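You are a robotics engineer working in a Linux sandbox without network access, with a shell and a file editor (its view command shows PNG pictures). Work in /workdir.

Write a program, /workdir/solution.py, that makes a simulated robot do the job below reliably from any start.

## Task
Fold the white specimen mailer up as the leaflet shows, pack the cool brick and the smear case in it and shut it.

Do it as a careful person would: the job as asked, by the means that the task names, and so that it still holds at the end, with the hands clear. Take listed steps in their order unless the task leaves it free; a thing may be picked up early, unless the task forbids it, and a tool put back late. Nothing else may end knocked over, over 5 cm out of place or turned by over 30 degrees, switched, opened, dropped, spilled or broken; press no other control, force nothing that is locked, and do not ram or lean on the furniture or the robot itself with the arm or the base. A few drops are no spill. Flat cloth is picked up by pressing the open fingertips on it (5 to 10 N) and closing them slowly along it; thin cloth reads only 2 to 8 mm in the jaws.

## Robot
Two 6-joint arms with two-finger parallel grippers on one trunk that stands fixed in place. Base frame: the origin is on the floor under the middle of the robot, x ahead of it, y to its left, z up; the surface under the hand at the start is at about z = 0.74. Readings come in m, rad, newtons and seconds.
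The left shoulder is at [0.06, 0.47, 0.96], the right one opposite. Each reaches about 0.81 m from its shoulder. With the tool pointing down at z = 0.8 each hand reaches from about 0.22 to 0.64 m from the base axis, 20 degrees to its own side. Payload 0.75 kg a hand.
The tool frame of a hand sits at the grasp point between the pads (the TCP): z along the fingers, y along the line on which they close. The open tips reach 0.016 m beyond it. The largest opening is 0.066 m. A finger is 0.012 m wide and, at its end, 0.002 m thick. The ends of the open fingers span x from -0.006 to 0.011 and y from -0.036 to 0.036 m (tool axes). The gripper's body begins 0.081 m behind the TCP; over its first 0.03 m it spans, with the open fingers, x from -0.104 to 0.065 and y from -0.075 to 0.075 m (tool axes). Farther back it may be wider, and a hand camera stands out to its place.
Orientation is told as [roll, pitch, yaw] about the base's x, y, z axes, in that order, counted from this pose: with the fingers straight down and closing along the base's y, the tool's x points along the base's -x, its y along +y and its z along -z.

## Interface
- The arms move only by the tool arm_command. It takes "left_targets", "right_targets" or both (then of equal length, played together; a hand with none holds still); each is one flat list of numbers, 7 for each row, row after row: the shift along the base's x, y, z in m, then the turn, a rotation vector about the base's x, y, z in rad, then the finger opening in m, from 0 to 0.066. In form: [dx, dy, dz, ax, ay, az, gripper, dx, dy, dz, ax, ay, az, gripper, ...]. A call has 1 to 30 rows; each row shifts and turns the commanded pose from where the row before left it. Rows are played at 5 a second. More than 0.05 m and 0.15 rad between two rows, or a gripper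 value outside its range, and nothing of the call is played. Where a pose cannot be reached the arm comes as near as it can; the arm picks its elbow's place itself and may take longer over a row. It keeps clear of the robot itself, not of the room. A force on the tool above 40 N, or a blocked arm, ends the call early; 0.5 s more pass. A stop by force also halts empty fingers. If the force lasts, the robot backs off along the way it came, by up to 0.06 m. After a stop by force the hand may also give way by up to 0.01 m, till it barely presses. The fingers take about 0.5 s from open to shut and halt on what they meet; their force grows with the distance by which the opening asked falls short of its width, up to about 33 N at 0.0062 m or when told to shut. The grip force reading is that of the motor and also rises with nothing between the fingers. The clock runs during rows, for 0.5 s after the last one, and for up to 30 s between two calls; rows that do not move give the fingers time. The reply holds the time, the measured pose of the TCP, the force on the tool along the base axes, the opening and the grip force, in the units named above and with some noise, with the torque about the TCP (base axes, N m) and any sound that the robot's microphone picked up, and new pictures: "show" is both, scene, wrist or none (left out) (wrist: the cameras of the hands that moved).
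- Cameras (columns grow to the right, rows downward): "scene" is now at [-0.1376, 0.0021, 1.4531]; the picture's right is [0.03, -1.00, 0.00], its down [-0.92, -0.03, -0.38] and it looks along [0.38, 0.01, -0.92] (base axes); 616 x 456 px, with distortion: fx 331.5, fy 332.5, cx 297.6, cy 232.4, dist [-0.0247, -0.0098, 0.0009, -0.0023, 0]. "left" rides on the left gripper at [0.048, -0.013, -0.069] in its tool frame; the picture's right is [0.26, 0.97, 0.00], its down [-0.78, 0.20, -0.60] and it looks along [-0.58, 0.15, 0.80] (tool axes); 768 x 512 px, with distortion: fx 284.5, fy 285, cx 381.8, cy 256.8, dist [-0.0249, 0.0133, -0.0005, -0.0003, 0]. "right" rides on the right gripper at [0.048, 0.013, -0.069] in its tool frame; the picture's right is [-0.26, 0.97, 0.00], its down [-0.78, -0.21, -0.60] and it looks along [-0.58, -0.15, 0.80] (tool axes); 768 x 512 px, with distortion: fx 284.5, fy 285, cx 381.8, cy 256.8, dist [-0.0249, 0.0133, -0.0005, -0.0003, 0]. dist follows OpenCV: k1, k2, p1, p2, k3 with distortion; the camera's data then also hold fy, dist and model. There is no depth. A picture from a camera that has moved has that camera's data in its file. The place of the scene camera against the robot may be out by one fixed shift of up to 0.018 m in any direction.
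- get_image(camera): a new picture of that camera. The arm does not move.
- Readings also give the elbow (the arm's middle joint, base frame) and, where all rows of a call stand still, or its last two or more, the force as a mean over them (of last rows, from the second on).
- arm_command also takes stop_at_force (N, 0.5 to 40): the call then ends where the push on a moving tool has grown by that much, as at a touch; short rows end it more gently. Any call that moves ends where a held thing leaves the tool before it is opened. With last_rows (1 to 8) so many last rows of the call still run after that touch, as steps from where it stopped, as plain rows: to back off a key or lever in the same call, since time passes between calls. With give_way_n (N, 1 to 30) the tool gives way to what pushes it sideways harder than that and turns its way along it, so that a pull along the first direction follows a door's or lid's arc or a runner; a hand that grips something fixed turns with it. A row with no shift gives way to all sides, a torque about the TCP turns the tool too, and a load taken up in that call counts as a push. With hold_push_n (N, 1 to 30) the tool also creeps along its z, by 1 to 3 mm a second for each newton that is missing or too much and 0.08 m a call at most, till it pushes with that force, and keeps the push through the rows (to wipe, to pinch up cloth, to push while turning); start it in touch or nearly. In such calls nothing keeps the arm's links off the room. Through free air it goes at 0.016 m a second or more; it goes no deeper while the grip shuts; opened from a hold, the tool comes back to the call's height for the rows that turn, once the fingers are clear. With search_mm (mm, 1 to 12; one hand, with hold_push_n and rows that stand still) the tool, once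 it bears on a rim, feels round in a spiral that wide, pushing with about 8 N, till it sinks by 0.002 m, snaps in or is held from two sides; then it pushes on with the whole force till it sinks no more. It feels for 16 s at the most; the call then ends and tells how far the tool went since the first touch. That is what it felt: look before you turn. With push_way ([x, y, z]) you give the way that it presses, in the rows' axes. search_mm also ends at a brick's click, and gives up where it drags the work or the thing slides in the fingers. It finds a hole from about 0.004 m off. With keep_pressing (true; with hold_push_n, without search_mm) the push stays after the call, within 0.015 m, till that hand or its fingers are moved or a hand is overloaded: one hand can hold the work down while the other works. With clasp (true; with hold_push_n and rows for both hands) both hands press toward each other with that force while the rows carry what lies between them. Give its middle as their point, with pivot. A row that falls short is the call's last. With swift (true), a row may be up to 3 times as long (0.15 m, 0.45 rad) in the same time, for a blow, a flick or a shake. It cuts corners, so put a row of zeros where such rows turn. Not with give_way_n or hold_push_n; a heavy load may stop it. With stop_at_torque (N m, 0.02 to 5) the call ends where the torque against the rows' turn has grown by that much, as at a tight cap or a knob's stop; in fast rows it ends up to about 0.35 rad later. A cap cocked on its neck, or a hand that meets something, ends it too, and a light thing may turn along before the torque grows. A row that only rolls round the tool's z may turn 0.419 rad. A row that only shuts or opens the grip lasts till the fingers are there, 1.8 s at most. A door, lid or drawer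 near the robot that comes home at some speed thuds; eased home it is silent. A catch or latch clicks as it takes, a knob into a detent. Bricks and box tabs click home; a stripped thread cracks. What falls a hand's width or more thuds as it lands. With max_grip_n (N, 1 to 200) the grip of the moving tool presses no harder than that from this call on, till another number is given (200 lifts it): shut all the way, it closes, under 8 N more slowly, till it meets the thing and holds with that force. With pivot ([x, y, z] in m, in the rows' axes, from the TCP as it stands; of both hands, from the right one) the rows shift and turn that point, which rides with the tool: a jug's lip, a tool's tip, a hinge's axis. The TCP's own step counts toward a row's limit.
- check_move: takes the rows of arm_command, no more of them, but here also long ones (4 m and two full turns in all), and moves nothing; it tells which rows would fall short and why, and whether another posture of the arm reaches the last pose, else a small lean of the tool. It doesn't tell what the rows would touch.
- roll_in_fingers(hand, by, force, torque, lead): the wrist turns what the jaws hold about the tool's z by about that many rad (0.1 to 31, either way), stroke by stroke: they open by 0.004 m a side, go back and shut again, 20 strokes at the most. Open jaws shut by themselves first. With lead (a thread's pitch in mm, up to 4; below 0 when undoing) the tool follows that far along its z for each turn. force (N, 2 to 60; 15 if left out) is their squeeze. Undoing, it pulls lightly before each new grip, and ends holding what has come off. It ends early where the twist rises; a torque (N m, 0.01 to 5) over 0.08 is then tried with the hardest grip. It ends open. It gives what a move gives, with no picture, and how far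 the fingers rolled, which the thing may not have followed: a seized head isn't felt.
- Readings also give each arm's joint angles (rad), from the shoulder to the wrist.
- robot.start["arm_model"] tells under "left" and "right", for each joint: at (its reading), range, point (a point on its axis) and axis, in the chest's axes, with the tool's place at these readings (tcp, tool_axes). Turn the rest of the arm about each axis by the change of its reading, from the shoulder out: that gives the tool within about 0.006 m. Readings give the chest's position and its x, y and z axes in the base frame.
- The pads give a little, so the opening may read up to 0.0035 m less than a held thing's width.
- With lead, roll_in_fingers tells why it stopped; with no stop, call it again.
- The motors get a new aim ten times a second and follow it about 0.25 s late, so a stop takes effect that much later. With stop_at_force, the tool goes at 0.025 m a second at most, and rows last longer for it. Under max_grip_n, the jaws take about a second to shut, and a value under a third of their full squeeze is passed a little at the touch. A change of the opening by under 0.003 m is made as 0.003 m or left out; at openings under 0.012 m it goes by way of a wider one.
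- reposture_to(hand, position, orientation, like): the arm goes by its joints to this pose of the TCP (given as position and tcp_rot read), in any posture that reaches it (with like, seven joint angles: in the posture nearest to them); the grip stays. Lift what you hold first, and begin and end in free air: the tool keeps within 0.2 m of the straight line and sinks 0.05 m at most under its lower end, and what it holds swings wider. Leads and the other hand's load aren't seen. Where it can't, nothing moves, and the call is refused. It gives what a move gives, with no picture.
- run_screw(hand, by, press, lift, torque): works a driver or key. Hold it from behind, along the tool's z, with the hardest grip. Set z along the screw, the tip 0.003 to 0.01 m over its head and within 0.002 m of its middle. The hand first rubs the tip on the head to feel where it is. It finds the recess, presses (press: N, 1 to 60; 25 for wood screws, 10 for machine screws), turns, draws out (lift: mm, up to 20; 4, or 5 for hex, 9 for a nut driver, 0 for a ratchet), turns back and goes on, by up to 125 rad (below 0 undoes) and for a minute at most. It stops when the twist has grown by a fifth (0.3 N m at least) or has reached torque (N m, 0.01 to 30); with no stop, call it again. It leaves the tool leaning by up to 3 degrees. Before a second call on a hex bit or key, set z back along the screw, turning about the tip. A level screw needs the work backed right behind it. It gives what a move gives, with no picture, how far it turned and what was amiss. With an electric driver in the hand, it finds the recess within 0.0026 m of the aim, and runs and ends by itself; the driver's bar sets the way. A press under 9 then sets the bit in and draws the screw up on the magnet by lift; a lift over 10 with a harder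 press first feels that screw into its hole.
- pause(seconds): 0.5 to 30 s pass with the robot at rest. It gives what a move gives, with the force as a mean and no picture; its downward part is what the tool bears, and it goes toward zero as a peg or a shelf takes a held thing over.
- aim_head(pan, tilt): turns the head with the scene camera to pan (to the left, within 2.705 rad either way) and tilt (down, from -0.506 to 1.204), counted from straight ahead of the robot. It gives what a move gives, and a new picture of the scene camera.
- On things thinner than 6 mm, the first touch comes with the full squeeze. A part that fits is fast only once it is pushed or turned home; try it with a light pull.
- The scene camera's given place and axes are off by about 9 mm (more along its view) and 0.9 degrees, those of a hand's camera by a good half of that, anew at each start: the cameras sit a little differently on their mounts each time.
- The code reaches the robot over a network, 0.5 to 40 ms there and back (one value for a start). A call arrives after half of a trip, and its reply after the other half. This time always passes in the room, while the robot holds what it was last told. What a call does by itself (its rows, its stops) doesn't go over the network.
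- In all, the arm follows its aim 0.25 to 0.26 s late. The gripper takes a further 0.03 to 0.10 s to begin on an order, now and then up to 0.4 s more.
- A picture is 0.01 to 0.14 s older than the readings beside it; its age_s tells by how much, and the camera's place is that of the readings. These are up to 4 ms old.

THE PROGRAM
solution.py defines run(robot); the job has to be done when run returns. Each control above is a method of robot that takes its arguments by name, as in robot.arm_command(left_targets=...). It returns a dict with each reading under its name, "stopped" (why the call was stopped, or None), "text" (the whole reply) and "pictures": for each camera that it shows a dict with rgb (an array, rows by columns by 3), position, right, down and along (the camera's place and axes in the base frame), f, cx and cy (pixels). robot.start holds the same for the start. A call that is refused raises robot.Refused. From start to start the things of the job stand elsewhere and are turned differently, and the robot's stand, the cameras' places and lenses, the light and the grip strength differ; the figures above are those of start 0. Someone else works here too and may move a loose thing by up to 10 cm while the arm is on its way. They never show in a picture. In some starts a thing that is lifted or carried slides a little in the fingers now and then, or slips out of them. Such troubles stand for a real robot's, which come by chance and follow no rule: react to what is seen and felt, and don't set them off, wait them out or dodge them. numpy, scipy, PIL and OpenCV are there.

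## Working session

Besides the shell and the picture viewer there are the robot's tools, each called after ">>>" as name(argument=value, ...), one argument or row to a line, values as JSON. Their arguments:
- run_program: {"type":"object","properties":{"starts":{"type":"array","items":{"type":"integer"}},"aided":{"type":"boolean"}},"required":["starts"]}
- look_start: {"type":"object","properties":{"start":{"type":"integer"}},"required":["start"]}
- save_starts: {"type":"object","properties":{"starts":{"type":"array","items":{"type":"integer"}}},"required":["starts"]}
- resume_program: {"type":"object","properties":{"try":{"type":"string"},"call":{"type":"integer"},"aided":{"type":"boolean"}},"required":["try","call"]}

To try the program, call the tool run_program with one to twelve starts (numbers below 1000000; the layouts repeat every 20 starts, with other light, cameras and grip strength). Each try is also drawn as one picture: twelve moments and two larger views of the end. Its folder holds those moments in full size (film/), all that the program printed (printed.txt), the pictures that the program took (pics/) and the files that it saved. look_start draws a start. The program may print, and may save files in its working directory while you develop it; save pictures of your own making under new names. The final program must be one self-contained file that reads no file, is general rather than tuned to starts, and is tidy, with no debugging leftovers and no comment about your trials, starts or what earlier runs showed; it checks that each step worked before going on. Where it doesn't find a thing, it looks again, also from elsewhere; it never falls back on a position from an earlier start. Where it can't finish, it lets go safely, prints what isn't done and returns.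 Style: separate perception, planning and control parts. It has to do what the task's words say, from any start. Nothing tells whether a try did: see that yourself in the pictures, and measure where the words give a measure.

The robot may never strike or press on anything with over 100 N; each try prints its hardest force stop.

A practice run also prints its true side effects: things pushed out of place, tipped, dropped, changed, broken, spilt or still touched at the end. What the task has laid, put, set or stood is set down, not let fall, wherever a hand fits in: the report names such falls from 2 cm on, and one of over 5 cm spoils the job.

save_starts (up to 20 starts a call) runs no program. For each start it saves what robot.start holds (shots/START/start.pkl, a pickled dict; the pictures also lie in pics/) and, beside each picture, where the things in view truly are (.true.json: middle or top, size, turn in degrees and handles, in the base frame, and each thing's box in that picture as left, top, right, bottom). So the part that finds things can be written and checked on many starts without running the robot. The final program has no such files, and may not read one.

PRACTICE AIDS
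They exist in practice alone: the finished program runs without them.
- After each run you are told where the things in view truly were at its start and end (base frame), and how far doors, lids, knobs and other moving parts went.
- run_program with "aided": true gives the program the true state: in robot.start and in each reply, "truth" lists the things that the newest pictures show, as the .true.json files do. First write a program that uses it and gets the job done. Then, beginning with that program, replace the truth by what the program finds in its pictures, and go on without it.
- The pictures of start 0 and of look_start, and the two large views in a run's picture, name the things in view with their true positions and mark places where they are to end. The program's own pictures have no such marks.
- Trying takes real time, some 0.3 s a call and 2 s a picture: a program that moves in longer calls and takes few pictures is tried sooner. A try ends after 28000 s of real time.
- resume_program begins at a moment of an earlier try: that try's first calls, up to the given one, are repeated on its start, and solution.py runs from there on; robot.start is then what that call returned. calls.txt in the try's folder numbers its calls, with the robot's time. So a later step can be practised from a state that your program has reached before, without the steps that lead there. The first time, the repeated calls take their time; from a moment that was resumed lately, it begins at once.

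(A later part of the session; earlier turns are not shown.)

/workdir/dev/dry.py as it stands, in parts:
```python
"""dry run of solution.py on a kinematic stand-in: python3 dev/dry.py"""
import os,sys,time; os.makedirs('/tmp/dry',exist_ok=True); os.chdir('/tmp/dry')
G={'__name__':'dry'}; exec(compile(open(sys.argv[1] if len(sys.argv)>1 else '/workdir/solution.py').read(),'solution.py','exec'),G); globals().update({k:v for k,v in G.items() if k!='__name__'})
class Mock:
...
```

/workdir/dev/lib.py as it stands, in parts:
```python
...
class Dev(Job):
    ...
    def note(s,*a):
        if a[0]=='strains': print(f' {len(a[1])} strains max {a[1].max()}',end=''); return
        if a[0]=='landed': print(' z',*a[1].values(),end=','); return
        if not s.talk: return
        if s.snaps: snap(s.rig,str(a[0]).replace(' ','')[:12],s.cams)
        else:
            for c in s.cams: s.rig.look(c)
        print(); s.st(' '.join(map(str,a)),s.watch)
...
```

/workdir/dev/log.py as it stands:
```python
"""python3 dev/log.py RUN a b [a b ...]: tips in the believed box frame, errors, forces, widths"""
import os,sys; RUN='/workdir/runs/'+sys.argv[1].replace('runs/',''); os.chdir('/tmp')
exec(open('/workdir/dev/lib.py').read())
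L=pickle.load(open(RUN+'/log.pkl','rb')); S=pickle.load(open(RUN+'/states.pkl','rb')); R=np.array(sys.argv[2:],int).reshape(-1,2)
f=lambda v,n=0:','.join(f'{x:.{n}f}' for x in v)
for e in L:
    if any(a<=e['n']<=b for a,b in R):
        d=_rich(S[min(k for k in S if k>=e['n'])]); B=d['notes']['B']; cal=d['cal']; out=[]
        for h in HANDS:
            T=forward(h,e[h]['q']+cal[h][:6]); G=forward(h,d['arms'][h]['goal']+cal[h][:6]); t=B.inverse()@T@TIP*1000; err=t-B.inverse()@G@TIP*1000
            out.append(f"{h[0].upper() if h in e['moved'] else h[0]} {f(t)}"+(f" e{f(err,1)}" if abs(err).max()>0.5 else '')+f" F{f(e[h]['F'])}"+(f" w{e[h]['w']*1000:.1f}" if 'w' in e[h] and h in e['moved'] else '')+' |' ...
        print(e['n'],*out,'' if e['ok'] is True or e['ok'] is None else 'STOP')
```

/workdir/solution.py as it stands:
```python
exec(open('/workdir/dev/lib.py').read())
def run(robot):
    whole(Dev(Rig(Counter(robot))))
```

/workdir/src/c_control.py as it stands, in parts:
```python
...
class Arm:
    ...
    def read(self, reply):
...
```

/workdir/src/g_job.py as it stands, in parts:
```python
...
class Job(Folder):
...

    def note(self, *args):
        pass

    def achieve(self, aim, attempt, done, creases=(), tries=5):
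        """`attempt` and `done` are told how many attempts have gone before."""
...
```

```bash
cd /workdir && cat > dev/build.py <<'EOF'
"""python3 dev/build.py [out]: joins src into one self-contained file"""
import glob,re,sys
text=''.join(open(f).read() for f in sorted(glob.glob('/workdir/src/[a-g]_*.py')))
text=text.replace('    def note(self, *args):\n        pass\n\n','')
text=re.sub(r'^ *self\.note\(.*\)\n','',text,flags=re.M)
text=re.sub(r'\n{4,}','\n\n\n',text)
assert 'note(' not in text
compile(text,'solution.py','exec')
open(sys.argv[1] if len(sys.argv)>1 else '/workdir/solution.py','w').write(text)
print(len(text.split('\n')),'lines; longest',max(map(len,text.split('\n'))))
EOF
python3 dev/build.py /tmp/sol.py; cat src/b_perception.py src/b_track.py
```

```text
2237 lines; longest 130


# ======================================================================================
# Perception
# ======================================================================================

class View:
    """One picture with its lens, and the pose of its camera as read and as now believed."""

    def __init__(self, camera, picture, joints=None, tool=None):
        self.camera, self.joints = camera, joints
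        self.focal = np.array([picture["f"], picture.get("fy", picture["f"])], float)
        self.centre = np.array([picture["cx"], picture["cy"]], float)
        self.dist = np.array(picture.get("dist", np.zeros(5)), float)
        axes = np.array([picture["right"], picture["down"], picture["along"]], float).T
        self.read = Pose(picture["position"], Rotation.from_matrix(axes).as_matrix())
        self.mount = None if tool is None else tool.inverse() @ self.read
        self.pose = self.expected = self.read
        self.hands = {}
        self.raw = np.asarray(picture["rgb"])

    @cached_property
    def rgb(self):
        return cv2.GaussianBlur(self.raw.astype(np.float32), (0, 0), 0.7)

    @cached_property
    def tints(self):
        """The warmth of the table and of white card in this picture."""
        spots = np.mgrid[0.2:0.65:60j, -0.45:0.45:120j, TABLE_Z:TABLE_Z:1j].reshape(3, -1).T
        colours = sample(self.rgb, self.project(spots)[None])[0]
        return tints(colours)

    def whiteness(self, rgb):
        """The brightness of card; it falls to nothing on the blue table and on brown cut edges."""
        table, card = np.exp(self.tints)
        red, blue = rgb[..., 0], rgb[..., 2]
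        return np.maximum(np.minimum((red - table * blue) / max(card - table, 0.15), 2 * blue - red / card), 0)

    def shows(self, points):
        """Which points are in the picture, and behind neither the robot's deck nor a hand."""
        pixels, local = self.project(points), self.pose.inverse() @ points
        seen = ((pixels > 8) & (pixels < np.array(self.raw.shape[1::-1]) - 8)).all(1)
        seen &= np.linalg.norm(local[:, :2], axis=1) < 1.7 * local[:, 2]
        rays = points - self.pose.p
        if self.camera == "scene":
            seen &= self.pose.p[2] + rays[:, 2] * (PLATFORM_FRONT - 0.01 - self.pose.p[0]) / rays[:, 0] > PLATFORM_TOP - 0.01
        for hand, (tool, opening) in self.hands.items():
            eye, local = tool.inverse() @ self.expected.p, tool.inverse() @ points
            for solid in hand_solids(hand, round(opening / MM)):
                seen &= ~solid.hides(eye, local)
        return seen

    def project(self, points, pose=None):
        pose = pose or self.pose
        local = (points - pose.p) @ pose.R
        depth = np.maximum(local[..., 2], 1e-3)
        x, y = local[..., 0] / depth, local[..., 1] / depth
        k1, k2, p1, p2, k3 = self.dist
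        r2 = np.minimum(x * x + y * y, 3.0)
        radial = 1 + r2 * (k1 + r2 * (k2 + r2 * k3))
        bent = np.stack([x * radial + 2 * p1 * x * y + p2 * (r2 + 2 * x * x),
                         y * radial + p1 * (r2 + 2 * y * y) + 2 * p2 * x * y], -1)
        return bent * self.focal + self.centre

    def rays(self, pixels):
        lens = np.array([[self.focal[0], 0, self.centre[0]], [0, self.focal[1], self.centre[1]], [0, 0, 1]])
        flat = cv2.undistortPoints(np.asarray(pixels, float).reshape(-1, 1, 2), lens, self.dist)[:, 0]
        return np.c_[flat, np.ones(len(flat))] @ self.pose.R.T

    def on_level(self, pixels, z):
        rays = self.rays(pixels)
        return self.pose.p + rays * ((z - self.pose.p[2]) / rays[:, 2])[:, None]

    def top_view(self, frame, us, vs, height):
        """The picture as laid on a plane of `frame`; rows run along u, columns along v."""
        u, v = np.meshgrid(us, vs, indexing="ij")
        return sample(self.rgb, self.project(frame @ np.stack([u, v, np.full_like(u, height)], -1)))


def sample(image, pixels):
    grid = np.clip(pixels, -50, 5000).astype(np.float32)
    return cv2.remap(image, grid[..., 0], grid[..., 1], cv2.INTER_LINEAR, borderMode=cv2.BORDER_CONSTANT)


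def warmth(rgb):
    """Red against blue: about 0 on card, clearly negative on the table, whatever the shade."""
    return np.log((rgb[..., 0] + 6) / (rgb[..., 2] + 6))


def tints(rgb):
    """The warmth of the table and of card, among colours that hold both."""
    grey, warm = rgb.mean(-1), warmth(rgb)
    lit = grey >= 0.42 * np.percentile(grey, 97)
    return np.percentile(warm[lit], 25), np.median(warm[rgb[..., 0] >= np.percentile(rgb[..., 0], 97)])


def card_or_table(rgb):
    """+1 where a top view shows card, -1 where it shows the table, 0 elsewhere."""
    grey, warm = rgb.mean(-1), warmth(rgb)
    lit = grey > 0.42 * np.percentile(grey, 97)
    if lit.sum() < 50:
        return np.zeros(grey.shape, np.float32)
    cold, white = np.percentile(warm[lit], 15), np.median(warm[rgb[..., 0] >= np.percentile(rgb[..., 0], 96)])
    split = (cold + white) / 2
    return (lit * np.where(warm > split, 1.0 * (warm < white + 0.2), -1.0)).astype(np.float32)


def match_blank(view, frame, reach, turns, scales=(1.0,)):
    """Best match of the flat blank's shape near `frame`: (score, shift u, shift v, turn, scale)."""
    cell, half = 4 * MM, 0.32
    grid = np.arange(-half - reach, half + reach, cell)
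    seen = card_or_table(view.top_view(frame, grid, grid, CARD))
    size = int(2 * half / cell)
    best = (-np.inf,)
    for scale in scales:
        for turn in turns:
            shape = np.zeros((size, size), np.uint8)
            for panel in PANELS.values():
                corners = (panel.outline @ rot_z(turn)[:2, :2].T * scale + half) / cell
                cv2.fillPoly(shape, [np.round(corners[:, ::-1] * 16).astype(np.int32)], 1, shift=4)
            template = 2 * shape.astype(np.float32) - cv2.dilate(shape, np.ones((11, 11), np.uint8))
            _, top, _, (column, row) = cv2.minMaxLoc(cv2.matchTemplate(seen, template, cv2.TM_CCORR))
            score = top / np.abs(template).sum() * scale
            if score > best[0]:
                best = (score, row * cell - reach, column * cell - reach, turn, scale)
    return best


def rim_samples(step=4 * MM):
    """Points along the free rim of each panel in the flat blank, with the outward direction."""
    samples = {}
    for name, panel in PANELS.items():
        found = []
        for a, b in zip(panel.outline, np.roll(panel.outline, -1, 0)):
            length = np.linalg.norm(b - a)
            if length < 9 * MM:
                continue
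            count = max(1, int((length - 3 * MM) / step))
            along = (b - a) / length
            for distance in 1.5 * MM + (np.arange(count) + 0.5) / count * (length - 3 * MM):
                found.append(np.r_[a + distance * along, along[1], -along[0]])
        samples[name] = np.array(found).reshape(-1, 4)
    return samples


def flat_rim():
    """The flat blank's outer rim: points on its upper face, and outward directions."""
    rim = np.vstack(list(rim_samples().values()))
    covered = np.zeros(len(rim), bool)
    for panel in PANELS.values():
        covered |= inside_polygon(panel.outline, rim[:, :2] + 6 * MM * rim[:, 2:])
    rim = rim[~covered]
    return np.c_[rim[:, :2], np.full(len(rim), CARD)], np.c_[rim[:, 2:], np.zeros(len(rim))]


FLAT_RIM, FLAT_OUTWARD = flat_rim()


def image_normals(view, points, along, outward, pose=None):
    """Pixels of edge points and the edge's outward unit normal in the picture."""
    pixels = view.project(points, pose)
    tangent = view.project(points + MM * along, pose) - pixels
    normals = tangent[:, ::-1] * (1, -1) / (np.linalg.norm(tangent, axis=1, keepdims=True) + 1e-9)
    sense = np.sign(((view.project(points + MM * outward, pose) - pixels) * normals).sum(1))
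    return pixels, normals * sense[:, None]


def strongest_step(strength, allowed, offsets, radius):
    """For each row of a profile, the offset of its best allowed peak, and that peak's height."""
    rows = np.arange(len(strength))
    peaks = np.zeros(strength.shape, bool)
    peaks[:, 1:-1] = (strength[:, 1:-1] >= strength[:, :-2]) & (strength[:, 1:-1] >= strength[:, 2:])
    score = strength * (peaks & allowed) * np.exp(-0.5 * (offsets / radius) ** 2)
    k = np.clip(score.argmax(1), 1, len(offsets) - 2)
    a, b, c = strength[rows, k - 1], strength[rows, k], strength[rows, k + 1]
    fine = np.clip(0.5 * (a - c) / np.minimum(a - 2 * b + c, -1e-3), -1, 1)
    return offsets[k] + fine * (offsets[1] - offsets[0]), b * (score[rows, k] > 0)


def card_edges(rgb, pixels, normals, radius):
    """Finds the step from card to table along each normal: the pixels, and which were found."""
    offsets = np.arange(-radius - 5, radius + 5.01, 0.5)
    profile = sample(rgb, pixels[:, None] + offsets[None, :, None] * normals[:, None])
    inner, outer = profile[:, 4:-16], profile[:, 20:]
    strength = profile[:, 9:-11, 0] - profile[:, 11:-9, 0]
    allowed = ((warmth(inner) - warmth(outer) > 0.2) & (inner[..., 0] > 1.25 * outer[..., 0])
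               & (outer[..., 2] > 0.42 * inner[..., 2]))
    offset, height = strongest_step(strength, allowed, offsets[10:-10], radius)
    return pixels + offset[:, None] * normals, height > 5


class Sighting:
    """The flat blank's rim as found in one view, and the camera's pose against the blank."""

    def __init__(self, view, blank):
        self.view = view
        _, du, dv, turn, scale = match_blank(view, blank, 0.12, np.radians(np.arange(-9, 9.1, 3)), (0.93, 1.0, 1.07))
        relative = (blank @ table_pose(du, dv, turn, 0)).inverse() @ view.pose
        self.camera = Pose(relative.p / scale, relative.R)
        rgb, along = view.rgb, np.cross((0, 0, 1), FLAT_OUTWARD)
        for radius in (20, 12, 8, 5, 3, 3):
            pixels, normals = image_normals(view, FLAT_RIM, along, FLAT_OUTWARD, self.camera)
            found, ok = card_edges(rgb, pixels, normals, radius)
            self.points, self.pixels, self.normals = FLAT_RIM[ok], found[ok], normals[ok]
            fit = least_squares(
                lambda x: np.r_[self.misfit(self.camera @ nudge(x)), radius * x[:3], 10 * radius * x[3:]],
                np.zeros(6), loss="cauchy", f_scale=max(0.4, radius / 6), x_scale=0.01, max_nfev=15)
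            self.camera = self.camera @ nudge(fit.x)
        misfit = self.misfit(self.camera)
        close = np.abs(misfit) < 0.7
        self.good = close.sum() > max(90, 0.75 * len(misfit))
        slopes = np.array([(self.misfit(self.camera @ nudge(1e-5 * e)) - misfit)[close] / 1e-5 for e in np.eye(6)])
        doubt = np.linalg.inv(slopes @ slopes.T / 0.7 ** 2 + np.eye(6)) + np.diag([0.0012] * 3 + [0.0003] * 3) ** 2
        self.weights = np.linalg.cholesky(np.linalg.inv(doubt)).T

    def misfit(self, camera):
        return ((self.view.project(self.points, camera) - self.pixels) * self.normals).sum(1)

    def disagreement(self, camera):
        """How far another camera pose is from the sighted one, in units of what is to be expected."""
        change = self.camera.inverse() @ camera
        return self.weights @ np.r_[cv2.Rodrigues(change.R)[0][:, 0], change.p]


class Calibration:
    """What the readings miss: each arm's joint offsets, and how each camera sits on its mount."""

    SPREAD = np.r_[[0.03, 0.015, 0.015, 0.06, 0.06, 0.06], [0.007] * 3, [0.004] * 3]

    def __init__(self):
        self.values = {"left": np.zeros(12), "right": np.zeros(12), "scene": np.zeros(6)}

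    def offsets(self, hand):
        return self.values[hand][:6]

    def camera_pose(self, view, values=None):
        own = (values or self.values)[view.camera]
        if view.camera == "scene":
            return view.read @ nudge(own)
        return forward(view.camera, view.joints + own[:6]) @ view.mount @ nudge(own[6:])

    def solve(self, sightings, blank):
        """Fits it all to sightings of the blank lying still: the blank's pose, and each sighting's strain."""
        def unpack(x):
            return {"left": x[:12], "right": x[12:24], "scene": x[24:30]}, blank @ table_pose(*x[30:34])

        def strains(x):
            values, pose = unpack(x)
            return np.array([s.disagreement(pose.inverse() @ self.camera_pose(s.view, values)) for s in sightings])

        spread = np.r_[self.SPREAD, self.SPREAD, [0.015] * 3, [0.012] * 3, 0.05, 0.05, 0.1, 0.0005]
        x, trust = np.zeros(len(spread)), np.ones(len(sightings))
        for _ in range(4):
            x = least_squares(lambda y: np.r_[(strains(y) * trust[:, None]).ravel(), y / spread], x,
                              x_scale=spread, max_nfev=8).x
            strain = np.sqrt((strains(x) ** 2).mean(1))
            trust = 1 / np.sqrt(1 + (strain / 1.5) ** 2)
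        self.values, pose = unpack(x)
        return pose, strain


# ---- following the mailer while it is folded ----

def lineage(name):
    return [] if name == "base" else [name] + lineage(PANELS[name].parent)


def edge_samples():
    """Points on all cut edges and creases: their panel's number, place, outward direction, and whether cut."""
    rows = []
    for number, (name, rim) in enumerate(rim_samples(5 * MM).items()):
        beyond = rim[:, :2] + 2.5 * MM * rim[:, 2:]
        joined = {other: inside_polygon(panel.outline, beyond) for other, panel in PANELS.items()}
        to_child = np.any([joined[other] & (PANELS[other].parent == name) for other in PANELS], 0)
        cut = ~joined.get(PANELS[name].parent, to_child)
        tab = cut & name.endswith("inner") & (np.abs(rim[:, 3]) > 0.9) & (np.abs(np.abs(rim[:, 0]) - 0.03) < 0.014)
        rows.append(np.c_[np.full(len(rim), number), rim, cut][~to_child & ~tab])
    rows = np.vstack(rows)
    level = np.zeros(len(rows))
    return rows[:, 0].astype(int), np.c_[rows[:, 1:3], level + CARD / 2], np.c_[rows[:, 3:5], level], rows[:, 5] > 0


EDGE_PANEL, EDGE_PLACE, EDGE_OUTWARD, EDGE_CUT = edge_samples()
EDGE_TURNS_WITH = {crease: np.array([crease in lineage(name) for name in PANELS])[EDGE_PANEL] for crease in CREASES}


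def card_depth(panels, eye, rays):
    """How far along each unit ray from `eye` the nearest panel lies."""
    depth = np.full(len(rays), np.inf)
    for name, pose in panels.items():
        start, ways, outline = pose.inverse() @ eye, rays @ pose.R, PANELS[name].outline
        distance = (CARD / 2 - start[2]) / (ways[:, 2] + 1e-12)
        spots = start[:2] + distance[:, None] * ways[:, :2]
        hit = (distance > 0) & (distance < depth) & ((spots > outline.min(0)) & (spots < outline.max(0))).all(1)
        hit[hit] = inside_polygon(outline, spots[hit])
        depth[hit] = distance[hit]
    return depth


class Edges:
    """The mailer's edges that a view should show: brown lines amid card, and steps from card to the background."""

    def __init__(self, view, mailer, chosen=slice(None)):
        self.view, panels, eye = view, mailer.panels(), view.pose.p
        numbers = np.arange(len(EDGE_PANEL))[chosen]
        cut = EDGE_CUT[numbers]
        R = np.array([pose.R for pose in panels.values()])[EDGE_PANEL[numbers]]
        middle = np.array([pose.p for pose in panels.values()])[EDGE_PANEL[numbers]]
        middle += np.einsum("nij,nj->ni", R, EDGE_PLACE[numbers])
        outward = np.einsum("nij,nj->ni", R, EDGE_OUTWARD[numbers])
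        distance = np.linalg.norm(middle - eye, axis=1, keepdims=True)
        sight, pixel = (middle - eye) / distance, distance / view.focal[0]
        facing = -R[:, :, 2] * np.sign(dots(R[:, :, 2], sight))[:, None]
        along = np.cross(facing, outward)
        across = np.cross(sight, along)
        across /= np.linalg.norm(across, axis=1, keepdims=True)

        beyond = middle + (CARD / 2 + 2.5 * pixel) * across - eye
        behind = card_depth(panels, eye, beyond / np.linalg.norm(beyond, axis=1, keepdims=True))
        line = np.isfinite(behind)
        points = middle + ~line[:, None] * CARD / 2 * np.where(cut[:, None], facing, across)
        pixels, normals = image_normals(view, points, along, across)
        width = cut * np.maximum(dots(view.project(points - CARD * facing) - pixels, normals), 0)
        seen = (np.minimum(card_depth(panels, eye, sight), behind) > distance[:, 0] - 4 * MM) & view.shows(points)
        seen &= ~line | ((width > 1.3) & (behind > distance[:, 0] + 8 * MM))
        self.numbers, self.points, self.pixels, self.normals = numbers[seen], points[seen], pixels[seen], normals[seen]
        self.line, self.width = line[seen], width[seen]
        fall = np.maximum(-sight[seen, 2], 1e-3)
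        self.plain = self.line | (eye[0] + sight[seen, 0] * (eye[2] - TABLE_Z) / fall < LEAFLET_FOOT)

    def search(self, radius):
        """How far out each edge really lies, in pixels, and which were found."""
        if len(self.pixels) == 0:
            return np.zeros(0), np.zeros(0, bool)
        view, offsets = self.view, np.arange(-radius - 0.5, radius + 0.6, 0.5)
        tangent = self.normals[:, None, ::-1] * (1, -1)

        def colour(shift):
            pixels = self.pixels[:, None] + (offsets + np.reshape(shift, (-1, 1)))[..., None] * self.normals[:, None]
            return sum(sample(view.rgb, pixels + k * tangent) for k in (-2, 0, 2)) / 3

        table, card = view.tints
        inner, outer = view.whiteness(colour(-1)), view.whiteness(colour(1))
        far = colour(self.width + 2.5)
        brown = warmth(colour(self.width / 2)) > card + 0.1
        step = (outer < 0.72 * inner) & (np.abs(warmth(colour(-2.5)) - card) < 0.2)
        step &= ((warmth(far) < (table + card) / 2) & (far[..., 2] > 0.3 * inner)) | (brown & (self.width > 1.5)[:, None])

        flanks = np.minimum(*(view.whiteness(colour(k * (self.width / 2 + 1))) for k in (-1, 1)))
        core = sum(colour(k * self.width / 3) for k in (-1, 0, 1)) / 3
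        valley = (view.whiteness(core) < 0.7 * flanks) & (warmth(core) > card + 0.1)

        line = self.line[:, None]
        strength = np.where(line, flanks - view.whiteness(core), inner - outer)
        offset, height = strongest_step(strength, np.where(line, valley, step), offsets, radius)
        return offset, height > 12

    def support(self, radius, penalty):
        """Edges that are found count for the mailer's shape; plain ones that are missing count against it."""
        offset, found = self.search(radius)
        return np.where(found, 0.7 - 0.5 * np.minimum((offset / radius) ** 2, 1), -penalty * self.plain).sum()

    def share_found(self):
        return (self.search(2.0)[1] & self.plain).sum() / max(self.plain.sum(), 40)


CREASE_RANGES = {"front": (-3, 120), "back": (-3, 120), "lid": (-48, 96), "tuck": (-15, 111), "ear": (-42, 132),
                 "wing": (-24, 126), "outer": (0, 96), "inner": (0, 100)}
TOP_SHARE = 0.82    # the wall's narrow top is not seen by itself: it is taken to bend this much for each degree of the inner wall


def turned(mailer, crease, angle):
    top = {crease.replace("inner", "top"): TOP_SHARE * angle} if crease.endswith("inner") else {}
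    return mailer.bent({crease: angle, **top})


def scan_crease(views, mailer, crease, reach):
    """The mailer with one crease turned to where the pictures show it."""
    kind, start = crease.split()[-1], mailer.angles[crease]
    angles = start + np.arange(-reach, reach + 1, 1.5 if kind == "inner" else 3.0)
    angles = np.unique(np.clip(angles, *CREASE_RANGES[kind]))
    chosen = EDGE_PANEL == list(PANELS).index(crease) if kind == "outer" else EDGE_TURNS_WITH[crease]

    def evidence(shape, edges=slice(None), penalty=1.2):
        support = sum(Edges(view, shape, edges).support(3.0, penalty) for view in views)
        return support - 0.1 * penalty * abs(shape.angles[crease] - start)

    scores = np.array([evidence(turned(mailer, crease, angle), chosen, 0.3) for angle in angles])
    peaks = [k for k in np.argsort(-scores) if scores[k] == scores[max(k - 3, 0):k + 4].max()]
    shapes = [turned(mailer, crease, angles[k]) for k in peaks[:3]]
    if kind == "outer":
        shapes = [scan_crease(views, shape, crease.replace("outer", "inner"), reach) for shape in shapes]
    return max(shapes + [mailer], key=evidence)


def fit_mailer(views, mailer, creases, radii, chosen=slice(None)):
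    """Adjusts the mailer's place, the given creases and, a little, the cameras' poses to the edges found."""
    count = 3 + len(creases)
    spread = np.r_[0.05, 0.05, 0.3, [0.2] * len(creases), np.tile([0.008] * 3 + [0.0015] * 3, len(views))]
    for radius in radii:
        panels, centre = mailer.panels(), mailer.pose.p
        slopes, offsets, strayed = [], [], [np.zeros(count)]
        for k, view in enumerate(views):
            edges = Edges(view, mailer, chosen)
            offset, found = edges.search(max(radius / 2, 2) if view.camera == "scene" else radius)
            points, normals = edges.points[found], edges.normals[found]
            pull = np.stack([dots(view.project(points + 1e-4 * e) - edges.pixels[found], normals) / 1e-4 for e in np.eye(3)], 1)
            moment = np.cross(points - centre, pull)
            rows = np.zeros((len(points), len(spread)))
            rows[:, :3] = np.c_[pull[:, :2], moment[:, 2]]
            for column, crease in enumerate(creases, 3):
                pose, panel = panels[crease], PANELS[crease]
                rows[:, column] = np.cross(points - pose @ panel.pivot, pull) @ (pose.R @ panel.axis)
                rows[:, column] *= EDGE_TURNS_WITH[crease][edges.numbers[found]] * (1 + TOP_SHARE * crease.endswith("inner"))
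            rows[:, count + 6 * k:count + 6 * k + 6] = -np.c_[moment, pull]
            moved = view.pose @ view.expected.inverse()
            strayed.append(np.r_[vec_rot(moved.R), moved @ centre - centre])
            slopes.append(rows)
            offsets.append(offset[found])
        slopes, offsets, change = np.vstack(slopes), np.concatenate(offsets), np.zeros(len(spread))
        for scale in np.geomspace(radius, max(radius / 6, 0.5), 6):
            weights = 0.4 / (1 + ((offsets - slopes @ change) / scale) ** 2)
            change = np.linalg.solve(slopes.T * weights @ slopes + np.diag(spread ** -2),
                                     slopes.T @ (weights * offsets) - np.concatenate(strayed) / spread ** 2)
        mailer = Mailer(Pose(centre + (*change[:2], 0), rot_z(change[2]) @ mailer.pose.R), mailer.angles)
        for crease, turn in zip(creases, change[3:]):
            mailer = turned(mailer, crease, mailer.angles[crease] + np.degrees(turn))
        for view, six in zip(views, change[count:].reshape(-1, 6)):
            view.pose = Pose(centre) @ nudge(six) @ Pose(-centre) @ view.pose
    return mailer


def search_mailer(view, mailer, reach, turns):
    """The mailer moved to where its outline against the table fits a view best."""
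    table, card = view.tints
    split, lit = (table + card) / 2, view.rgb.max(-1) > 50
    is_table, is_card = (np.float32(lit & mask) for mask in (warmth(view.rgb) < split, warmth(view.rgb) > split))
    shifts = np.mgrid[-reach:reach + MM:5 * MM, -reach:reach + MM:5 * MM, 0:1].reshape(3, -1).T
    best = (-np.inf, mailer)
    for turn in turns:
        tried = Mailer(mailer.pose @ Pose(R=rot_z(turn)), mailer.angles)
        edges = Edges(view, tried, slice(None, None, 2))
        pixels, out = view.project(edges.points[~edges.line] + shifts[:, None]), 2.5 * edges.normals[~edges.line]
        if pixels.size:
            scores = (sample(is_card, pixels - out) * sample(is_table, pixels + out)).sum(1)
            scores -= 30 * np.linalg.norm(shifts, axis=1) + 3 * abs(turn)
            if scores.max() > best[0]:
                best = (scores.max(), Mailer(tried.pose.shifted(shifts[scores.argmax()]), mailer.angles))
    return best[1]


def locate_mailer(scene, mailer):
    """The mailer moved to where the scene camera shows it, or None if it does not."""
    best, most = None, 0.35
    for reach, widest in ((0.03, 12), (0.12, 36), (0.2, 72)):
        found = search_mailer(scene, mailer, reach, np.radians(np.arange(-widest, widest + 1, 4)))
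        found = fit_mailer([scene], found, [], (8, 4, 4))
        share, scene.pose = Edges(scene, found).share_found(), scene.expected
        if share > most + 0.05:
            best, most = found, share
        if most > 0.8 - 2 * (reach - 0.03):
            break
    return best


def refine_mailer(views, mailer, creases):
    """Where the mailer is and how the given creases stand, once its place is roughly known."""
    for view in views:
        view.pose = view.expected
    steady = ~np.any([EDGE_TURNS_WITH[crease] for crease in creases] + [np.zeros(len(EDGE_PANEL), bool)], 0)
    if sum(Edges(view, mailer, steady).plain.sum() for view in views) > 100:
        mailer = fit_mailer(views, mailer, [], (12, 8, 5), steady)
    for reach in (180, 18):
        for crease in creases:
            mailer = scan_crease(views, mailer, crease, reach)
        mailer = fit_mailer(views, mailer, creases, (8, 6, 4, 3, 2))
    return mailer


def track_mailer(views, guesses, creases):
    """The mailer as the views show it, the first being the scene camera's, and the share of its edges that they show.

    The guesses are tried in turn till one leads to a good fit.
    """
    best, most = None, 0.0
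    for guess in guesses:
        views[0].pose = views[0].expected
        mailer = refine_mailer(views, locate_mailer(views[0], guess) or guess, sorted(creases, key=CREASES.index))
        share = np.mean([Edges(view, mailer).share_found() for view in views])
        if share > most:
            best, most = mailer, share
        if most > 0.85:
            break
    return best, most


def shape_guesses(expected, before):
    """How the mailer may look after an attempt: as expected, halfway there, or as it was."""
    guesses = [expected]
    if max(abs(expected.angles[crease] - before[crease]) for crease in CREASES) > 15:
        for share in (0.65, 0.0):
            guesses.append(expected.bent({crease: angle + share * (expected.angles[crease] - angle)
                                          for crease, angle in before.items()}))
    return guesses


# ---- the things to be packed ----

def paint(rgb, item):
    """Where a top view has the item's colour."""
    if item.colour == "red":
        return rgb[..., 0] > 1.5 * rgb[..., 1:].max(-1) + 10
    warm, lit = warmth(rgb), rgb[..., 2] >= 0.55 * np.percentile(rgb[..., 2], 95)
    return lit & (warm < min(np.percentile(warm[lit], 35), -0.2) - 0.3)


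def locate_item(view, item, near, reach):
    """The pose of an item that lies flat within `reach` of a point at the level of its foot, or None."""
    cell, height = 1.5 * MM, item.size[2]
    us, vs = (np.arange(-r - 0.08, r + 0.08, cell) for r in np.broadcast_to(reach, 2))
    rgb = view.top_view(Pose(near), us, vs, height)
    painted = cv2.morphologyEx(np.uint8(paint(rgb, item)), cv2.MORPH_CLOSE, np.ones((9, 9), np.uint8))
    hulls = [cv2.convexHull(c) for c in cv2.findContours(painted, cv2.RETR_EXTERNAL, cv2.CHAIN_APPROX_SIMPLE)[0]]
    shares = np.array([cv2.contourArea(hull) for hull in hulls]) * cell ** 2 / np.prod(item.size[:2])
    if not ((shares > 0.2) & (shares < 2.2)).any():
        return None
    hull = hulls[np.argmin(np.abs(shares - 1.2))]
    seen = -np.float32(rgb[..., 2] > 0.5 * np.percentile(rgb[..., 2], 95))
    cv2.fillPoly(seen, [hull], 1.0)
    column, row = hull[:, 0].mean(0).round().astype(int)
    centre, half, play = near + (us[row], vs[column], 0), 50, 24
    seen = np.pad(seen, half + play)[row:row + 2 * (half + play) + 1, column:column + 2 * (half + play) + 1]
    eye, best = view.pose.p - centre, (-np.inf, None)
    for yaw in np.radians(np.arange(-90, 90, 1.5)):
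        corners = np.mgrid[-0.5:0.5:2j, -0.5:0.5:2j, 0:1:2j].reshape(3, -1).T * item.size @ rot_z(yaw).T
        corners = eye + (corners - eye) * (height - eye[2]) / (corners[:, 2:] - eye[2])
        shape = np.zeros((2 * half + 1, 2 * half + 1), np.float32)
        cv2.fillPoly(shape, [cv2.convexHull(np.int32(16 * (corners[:, 1::-1] / cell + half)))], 1.0, shift=4)
        scores = cv2.matchTemplate(seen, shape, cv2.TM_CCORR)
        if scores.max() > best[0]:
            shift = (np.argwhere(scores > scores.max() - 10).mean(0) - play) * cell
            best = (scores.max(), Pose(centre + (*shift, 0), rot_z(yaw)))
    return best[1]
```

```bash
cd /workdir && cat runs/071_start16/printed.txt | cut -c1-700
```

```text
@0 find mailer: 14 strains max 4.7
@50 find cool brick:
@51 find smear case:
@52 set cool brick aside: #54 2mm 0°; z 1.8, #66 1mm 1°;
@66 crease back wall: z -0.2 0.1, #79 316 5 -12°; z -0.1 0.3, #91 305 21 -15°; z -0.5, z 1.3,Setback while trying to crease the back wall: the right hand does not hold the card
 #117 303 27 -14° back=-0 lid=0;
@117 crease back wall AGAIN: z -0.5, z 1.2, #148 302 28 -14° back=36 lid=2;
@148 crease front wall: z -0.3 -0.1, #161 406 3 -1°; z -1.0, #183 402 2 -3° front=34 back=36 lid=2;
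@183 fold back wall up: z 0.4, #208 392 2 -6° front=34 back=77 lid=-27;
@208 fold back wall up AGAIN: z -0.3 0.2, #220 404 1 -1°; z 0.3, #247 397 0 -3° front=34 back=81 lid=-29;
@247 fold back wall up AGAIN: z 0.2, #270 389 -2 -5° front=34 back=82 lid=-32;
@270 fold back wall up AGAIN: z -0.5 0.1, #282 406 2 -1°; z 0.3, #305 400 0 -3° front=34 back=83 lid=-33;
@305 fold front wall up: z 0.1, #324 402 1 -2° front=87 back=83 lid=-33 LFE=-13 LBE=-41 RFE=-13 RBE=-41;
@324 fold left ears in: z 0.5, #347 403 1 -2° front=82 back=83 lid=-34 LFE=89 LBE=91;
@347 fold right ears in: z -0.0, #369 404 1 -2° front=79 back=83 lid=-34 RFE=90 RBE=93;
@369 stand walls upright: z 0.3, #389 404 0 -2° front=88 back=92 lid=-31;
@389 lift right flap: z -0.3, z 0.8, #407 403 0 -2° RO=-2 RI=11;
@407 raise right wall: z -0.3, #425 403 1 -2° RO=49 RI=14;
@425 latch right wall: z -0.1, <434 rslip> <440 stopped in row 1 (left hand): the force on the tool passed its limit at 40 N (the readings are from after the stop)>Setback while trying to latch the right wall: stopped in row 1 (left hand): the force on the tool passed its limit at 40 N (the readings are from after the stop); the commanded pose is now the measured one
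 #447 401 5 -3° front=83 back=90 lid=-34 RO=49 RI=59;
@447 latch right wall AGAIN: z -0.0, <455 rslip> #478 402 12 -0° front=83 back=87 lid=-37 RO=48 RI=46;
@478 latch right wall AGAIN: z -0.1, #508 405 14 1° front=75 back=86 lid=-39 RO=46(true 50) RI=47;
@508 latch right wall AGAIN: z -0.3, #538 405 23 3° front=73 back=84 lid=-41 RO=48(true 51) RI=82;
@538 latch right wall AGAIN: z -0.4 0.3, #550 409 -1 3°; z -0.5, #580 411 -4 6° front=74 back=82 lid=-40 RO=43(true 48) RI=48;
UNFINISHED latch the right wall
```

```bash
cd /workdir && python3 dev/log.py 071_start16 426 443; for r in 071_start3 070_start1; do grep -a "latch" runs/$r/printed.txt | cut -c1-300; done; cat runs/071_start3/printed.txt | cut -c1-250
```

```text
426 L -16,37,29 F-3,4,1 | r -66,-141,174 F4,3,-2 | 
428 L -16,36,11 F-3,3,1 | r -66,-141,174 F4,2,-2 | 
429 L -16,37,4 F2,-4,19 | r -66,-141,174 F4,2,0 | 
430 l -17,38,4 e-0.7,0.6,-0.2 F3,-5,18 | R -10,-217,87 F0,-0,1 | 
431 l -17,38,4 e-0.7,0.6,-0.2 F4,-5,17 | R -10,-218,61 F1,1,3 | 
432 l -17,38,4 e-0.7,0.7,-0.2 F3,-6,17 | R -9,-78,71 e1.7,-2.5,6.8 F-3,-4,2 | 
433 l -17,38,4 e-0.7,0.7,-0.2 F4,-5,17 | R -10,-77,66 e1.5,-1.2,1.9 F-2,-6,3 | 
434 l -17,39,5 e-0.7,2.2,0.0 F-2,2,7 | R -7,-91,8 e0.2,1.7,0.5 F2,1,0 | STOP
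435 L -17,39,4 e-0.7,2.2,-0.4 F2,-4,18 | R -7,-91,9 e-0.1,1.7,1.4 F2,5,-3 | 
436 l -17,39,4 e-0.8,2.1,-0.4 F3,-2,18 | R -8,-91,30 F2,5,-4 | 
437 l -17,39,4 e-0.8,2.1,-0.4 F2,-2,18 | R -8,-93,30 e-0.4,-2.3,-0.2 F2,4,-1 | 
438 l -16,39,4 e-0.5,2.2,-0.5 F3,-3,16 | R -8,-93,30 e-2.7,2.2,8.8 F-10,-7,23 | 
439 l -17,39,4 e-0.9,2.0,-0.2 F1,0,20 | R -8,-93,31 e-0.4,-0.3,0.9 F-1,-1,-9 | 
440 l -17,39,5 F-0,1,21 | R -7,-91,33 F-1,-0,-8 | STOP
441 l -17,39,6 F-0,-0,1 | R -26,-91,107 F-0,0,-3 | 
442 L -15,57,82 F4,-4,-1 | r -27,-91,107 F0,0,-3 | 
443 l -15,58,81 F4,-5,-3 | R -65,-140,176 F4,3,-0 | 
@416 latch right wall: z -0.3, <425 rslip> <429 click, click> #438 402 2 1° front=88 back=91 lid=-32 RO=88 RI=92;
@474 latch left wall: z 0.2, <483 lslip> <487 click, click> #496 382 -6 -7° front=89 back=92 lid=-37 LO=87 LI=104;

@0 find mailer: 14 strains max 12.7
@50 find cool brick:
@51 find smear case:
@52 set cool brick aside: #54 3mm 1°; z 0.3, #64 2mm 0°;
@64 crease back wall: z -0.2 -0.4, #77 311 16 -15°; z -0.0, z 0.9, #107 311 16 -14° back=37 lid=2;
@107 crease front wall: z -1.2 -0.4, #120 406 4 -2°; z 0.0, #142 405 4 -4° front=33 back=37 lid=2;
@142 fold back wall up: z -0.9 -0.0, #154 405 2 -1°; z -1.1, #184 395 -1 -4° front=34 back=77 lid=-26;
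@184 fold back wall up AGAIN: z -0.7 0.0, #196 406 3 -2°; z -1.0, #223 396 0 -4° front=33 back=78 lid=-27;
@223 fold back wall up AGAIN: z -0.6 -0.3, #235 404 0 -0°; z -1.1, #259 395 -2 -3° front=34 back=81 lid=-31;
@259 fold back wall up AGAIN: z -0.9 -0.2, #271 406 0 -1°; z -0.9, #294 399 -1 -3° front=34 back=81 lid=-33;
@294 fold front wall up: z -1.1, #314 406 -2 -2° front=86 back=82 lid=-32 LFE=-9 LBE=-39 RFE=-9 RBE=-39;
@314 fold left ears in: z 0.3, #337 407 0 -2° front=80 back=83 lid=-34 LFE=88 LBE=91;
@337 fold right ears in: z -0.8, #359 406 -1 -2° front=78 back=82 lid=-33 RFE=88 RBE=90;
@359 stand walls upright: z -1.1, #380 407 -1 -2° front=87 back=92 lid=-32;
@380 lift right flap: z -0.4, z 0.7, #398 405 0 -1° RO=-1 RI=12;
@398 raise right wall: z -0.2, #416 406 -1 -1° RO=50 RI=13;
@416 latch right wall: z -0.3, <425 rslip> <429 click, click> #438 402 2 1° front=88 back=91 lid=-32 RO=88 RI=92;
@438 lift left flap: z 0.3, z -0.3, #456 395 -1 -2° LO=-1 LI=11;
@456 raise left wall: z 0.3, #474 388 -2 -4° LO=49 LI=15;
@474 latch left wall: z 0.2, <483 lslip> <487 click, click> #496 382 -6 -7° front=89 back=92 lid=-37 LO=87 LI=104;
@496 pack cool brick: #498 2mm 0°; #504 382 -6 -7°; z 1.6, #513 1mm 2°; #517 381 -5 -7° front=89 back=91 lid=-36;
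@517 pack smear case: #519 5mm 2°; #525 381 -4 -7°; z -1.4, #535 2mm 1°; #539 381 -5 -7° front=89 back=92 lid=-37;
@539 fold tuck flap: #551 406 4 0°; #573 407 3 1° lid=-37 tuck=65;
@573 fold right wing in: #601 408 2 1° lid=-39 RW=93;
@601 fold left wing in: #629 408 4 1° lid=-40 LW=93;
@629 shut lid: z -1.0, <642 lslip> #654 405 15 -1° front=75(true 91) back=94 lid=88(true 49) tuck=88(true 55);
DONE
```

```bash
cd /workdir && python3 dev/log.py 071_start3 420 432 478 490; echo; python3 dev/log.py 071_start3 160 180
```

```text
420 L -16,39,4 e-0.3,1.9,-0.3 F0,-3,17 | r -66,-140,174 F4,4,-0 | 
421 l -16,39,4 e-0.3,1.9,-0.3 F1,-3,17 | R -10,-217,86 F1,1,2 | 
422 l -16,39,4 e-0.3,1.9,-0.3 F2,-2,16 | R -11,-216,61 F0,1,2 | 
423 l -16,39,4 e-0.3,2.0,-0.3 F-0,-2,17 | R -9,-79,71 e2.3,-3.5,6.9 F-3,-4,3 | 
424 l -16,39,4 e-0.3,2.0,-0.3 F-0,-2,17 | R -9,-77,66 e2.3,-1.7,1.6 F-2,-6,3 | 
425 l -16,41,5 e0.4,3.6,-0.0 F-1,3,6 | R -5,-92,8 e1.4,0.1,0.5 F-0,0,-1 | STOP
426 L -16,40,4 e0.4,3.5,-0.5 F1,-1,18 | R -4,-93,9 e2.7,-0.6,1.2 F2,3,-3 | 
427 l -16,41,4 e0.3,3.5,-0.5 F0,0,18 | R -6,-94,31 F2,6,-5 | 
428 l -16,41,4 e0.2,3.5,-0.5 F-0,-1,18 | R -6,-94,31 e-0.4,0.0,0.6 F2,5,-1 | 
429 l -15,41,4 e0.6,3.6,-0.6 F0,-4,17 | R -5,-93,26 e0.1,1.6,5.5 F-3,-1,16 | 
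430 l -16,41,4 e0.4,3.5,-0.5 F0,0,21 | R -5,-94,26 F1,1,-1 | 
431 l -16,41,4 e0.4,3.5,-0.5 F-1,0,20 | R -5,-93,28 e0.2,0.3,1.3 F1,2,-3 | 
432 l -16,41,4 e0.4,3.5,-0.5 F-1,-1,20 | R -3,-92,84 F-0,1,-3 | 
478 l -64,139,175 F3,-2,-1 | R -19,-38,5 e-2.6,-0.6,0.2 F1,3,16 | 
479 L -11,217,86 F0,-0,3 | r -19,-38,5 e-2.7,-0.7,0.2 F0,2,16 | 
480 L -12,216,60 F1,-0,2 | r -19,-38,5 e-2.7,-0.7,0.2 F1,3,16 | 
481 L -9,79,70 e2.7,3.4,5.7 F-4,5,2 | r -19,-38,5 e-2.7,-0.8,0.1 F0,3,16 | 
482 L -8,77,65 e2.8,1.6,0.8 F-4,6,2 | r -19,-38,5 e-2.7,-0.8,0.1 F1,3,16 | 
483 L -4,93,8 e2.5,0.3,0.7 F0,0,0 | r -18,-40,4 e-2.4,-2.5,-0.2 F-2,-2,6 | STOP
484 L -6,92,9 e0.9,-0.5,1.7 F4,-6,-3 | R -18,-40,4 e-2.3,-2.5,-0.2 F-0,-0,19 | 
485 L -5,94,31 F3,-2,-2 | r -18,-40,4 e-2.3,-2.5,-0.2 F-0,-1,19 | 
486 L -7,94,32 e-1.4,-0.7,0.4 F2,-4,-1 | r -19,-39,4 e-2.5,-2.2,-0.2 F-1,-0,19 | 
487 L -6,93,29 e-1.2,-1.7,8.5 F-6,6,23 | r -18,-39,4 e-2.2,-2.3,-0.2 F-1,-0,19 | 
488 L -6,94,30 e-0.2,0.5,0.4 F4,-4,-1 | r -18,-39,4 e-2.4,-2.2,-0.2 F-2,-4,23 | 
489 L -7,94,30 e-0.5,0.7,0.4 F2,-2,-2 | r -18,-39,4 e-2.3,-2.2,-0.2 F-2,-2,21 | 
490 L -6,93,85 F0,1,-3 | r -18,-39,4 e-2.3,-2.2,-0.2 F-1,-1,22 | 

160 L -1,176,4 e-0.7,1.4,0.0 F1,1,21 | r 162,-166,65 F-4,-1,2 | 
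161 l -1,176,4 e-0.7,1.4,0.0 F2,0,22 | R 161,-108,66 F-4,-2,2 | 
162 l -1,176,4 e-0.7,1.4,0.0 F2,0,21 | R 130,-108,97 e-0.2,-1.2,-0.6 F-5,-1,2 | 
163 l -1,176,4 e-0.7,1.4,0.0 F1,1,22 | R 130,-108,97 e-0.8,-1.7,-0.8 F-4,-2,3 | 
164 l -2,175,4 e-2.0,-0.0,0.1 F-3,2,25 | R 13,-115,118 e17.4,-8.7,11.1 F7,0,2 | 
165 l -2,175,4 e-1.9,0.3,-0.0 F-1,1,20 | R 22,-114,119 e12.3,-7.2,17.8 F-3,-8,28 | 
166 l -2,175,4 e-1.8,0.4,-0.1 F1,0,19 | R 14,-113,118 e15.4,-6.6,25.4 F-3,-9,35 | 
168 l -2,175,4 e-1.8,0.4,-0.1 F-1,1,20 | R 13,-113,117 e13.7,-6.6,24.3 F-4,-9,32 | 
170 l -1,177,4 e-1.0,1.7,-0.1 F-1,1,20 | R 1,-110,100 e2.3,-3.9,7.8 F-5,-10,28 | 
172 l -1,177,4 e-1.0,1.7,-0.1 F-2,2,20 | R -2,-110,95 e-1.3,-3.6,2.6 F-4,-8,24 | 
174 l -1,177,4 e-1.0,1.6,-0.1 F-4,3,25 | R -4,-110,94 e-2.5,-3.3,1.6 F-2,-5,8 | 
176 l -1,177,4 e-0.8,1.9,-0.2 F-5,3,26 | R 85,-112,116 e2.6,-5.0,-0.2 F-6,-4,4 | 
177 l -1,177,4 e-0.8,1.8,-0.1 F-5,4,25 | R 84,-109,115 e1.4,-2.0,-1.1 F-2,-2,2 | 
178 l -1,177,4 e-0.8,1.8,-0.1 F-4,4,26 | R 52,-176,156 F4,1,-3 | 
179 L -1,176,28 F4,-1,-4 | r 52,-176,156 F4,2,-4 | 
180 L -65,140,174 F4,-3,-1 | r 52,-176,156 F4,1,-4 | 
```

```bash
cd /workdir && python3 dev/log.py 071_start3 629 650; cat runs/070_start1/printed.txt | tail -12 | cut -c1-300; grep -n "" runs/070_start1/calls.txt | tail -3
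```

```text
630 l -65,139,174 F3,-3,-0 | R -15,-95,85 F-2,-0,2 | 
632 l -65,139,174 F5,-4,-0 | R -15,-92,68 F-2,-2,3 | 
633 l -65,139,174 F4,-4,-1 | R -17,-90,62 e-1.5,0.9,-1.1 F2,2,20 | 
634 l -65,139,174 F4,-3,-1 | R -16,-90,62 e-1.5,0.6,0.0 F1,1,20 | 
635 L 106,40,169 F-6,4,0 | r -16,-90,62 e-1.5,0.6,0.0 F0,0,20 | 
636 L 112,4,114 F-5,6,1 | r -16,-90,62 e-1.5,0.6,-0.1 F0,0,20 | 
637 L -45,-6,131 e7.4,-5.5,11.2 F-1,4,-0 | r -17,-90,62 e-1.6,0.7,0.0 F-1,1,20 | 
638 L -58,-5,117 e-5.5,-4.7,-3.1 F-2,5,0 | r -17,-90,62 e-1.6,0.7,0.0 F1,0,20 | 
639 L -36,-9,98 e-7.5,-3.5,-6.1 F-3,-0,3 | r -17,-90,62 e-1.5,0.6,-0.1 F2,0,19 | 
640 L -35,-6,98 e-5.8,-1.0,-6.8 F-3,-3,4 | r -17,-90,62 e-1.5,0.6,-0.1 F0,1,20 | 
641 L -29,-3,98 e-0.6,2.7,-6.8 F-3,-2,4 | r -16,-90,62 e-1.5,0.5,-0.1 F-1,1,19 | 
642 L -36,-2,83 e5.0,3.9,-0.8 F-2,2,2 | r -17,-90,62 e-1.5,0.7,-0.1 F0,1,3 | STOP
643 L -32,-2,87 e8.8,3.5,3.5 F-3,-4,-0 | R -16,-90,62 e-1.4,0.6,-0.1 F-0,1,16 | 
644 L -56,1,92 e7.6,1.1,5.6 F-1,6,1 | r -16,-90,62 e-1.4,0.7,-0.0 F-0,1,18 | 
645 L -62,1,81 e6.2,0.5,5.8 F-2,5,2 | r -16,-90,62 e-1.4,0.7,-0.0 F1,1,18 | 
646 l -62,1,81 e6.0,0.5,5.8 F-2,6,1 | R -15,-90,89 F2,2,-4 | 
647 L -67,1,62 e3.8,0.7,3.5 F2,-4,14 | r -15,-90,89 F4,1,-4 | 
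649 L -63,-0,90 F0,-0,-2 | r -15,-90,89 F4,2,-4 | 
650 L -66,140,174 F4,-3,-1 | r -15,-90,89 F4,2,-4 | 
#212 box [407.   9.] 2.7 front=89? back=86? lid=-30? LBE=90 LFE=89 RBE=92 RFE=87
#231 box [406.   9.] 2.9 front=89? back=89? lid=-30? LBE=90 LFE=89 RBE=92 RFE=87
  <254 arm_command> stopped in row 27 (right hand): the held thing left the tool
  <258 arm_command> heard: click, click
#267 box [398.  13.] 5.5 front=89? back=89? lid=-30? RO=90 RT=81 RI=98
#312 box [390.   9.] 1.8 front=89? back=89? lid=-24 LO=0 LT=-0 LI=0
#333 box [390.   8.] -1.1 lid=-24?
#354 box [390.   8.] -1.1 lid=-24?
  <381 arm_command> stopped in row 1 (right hand): the held thing left the tool
#392 box [387.   6.] -3.2 lid=-24? tuck=63 RW=90
#419 box [386.   6.] -2.7 lid=-24? tuck=63 LW=91 RW=90
#439 box [385.   7.] -2.7 lid=91 tuck=88
437:437 1016.7 s get_image
438:438 1016.7 s get_image
439:439 1016.8 s get_image
```

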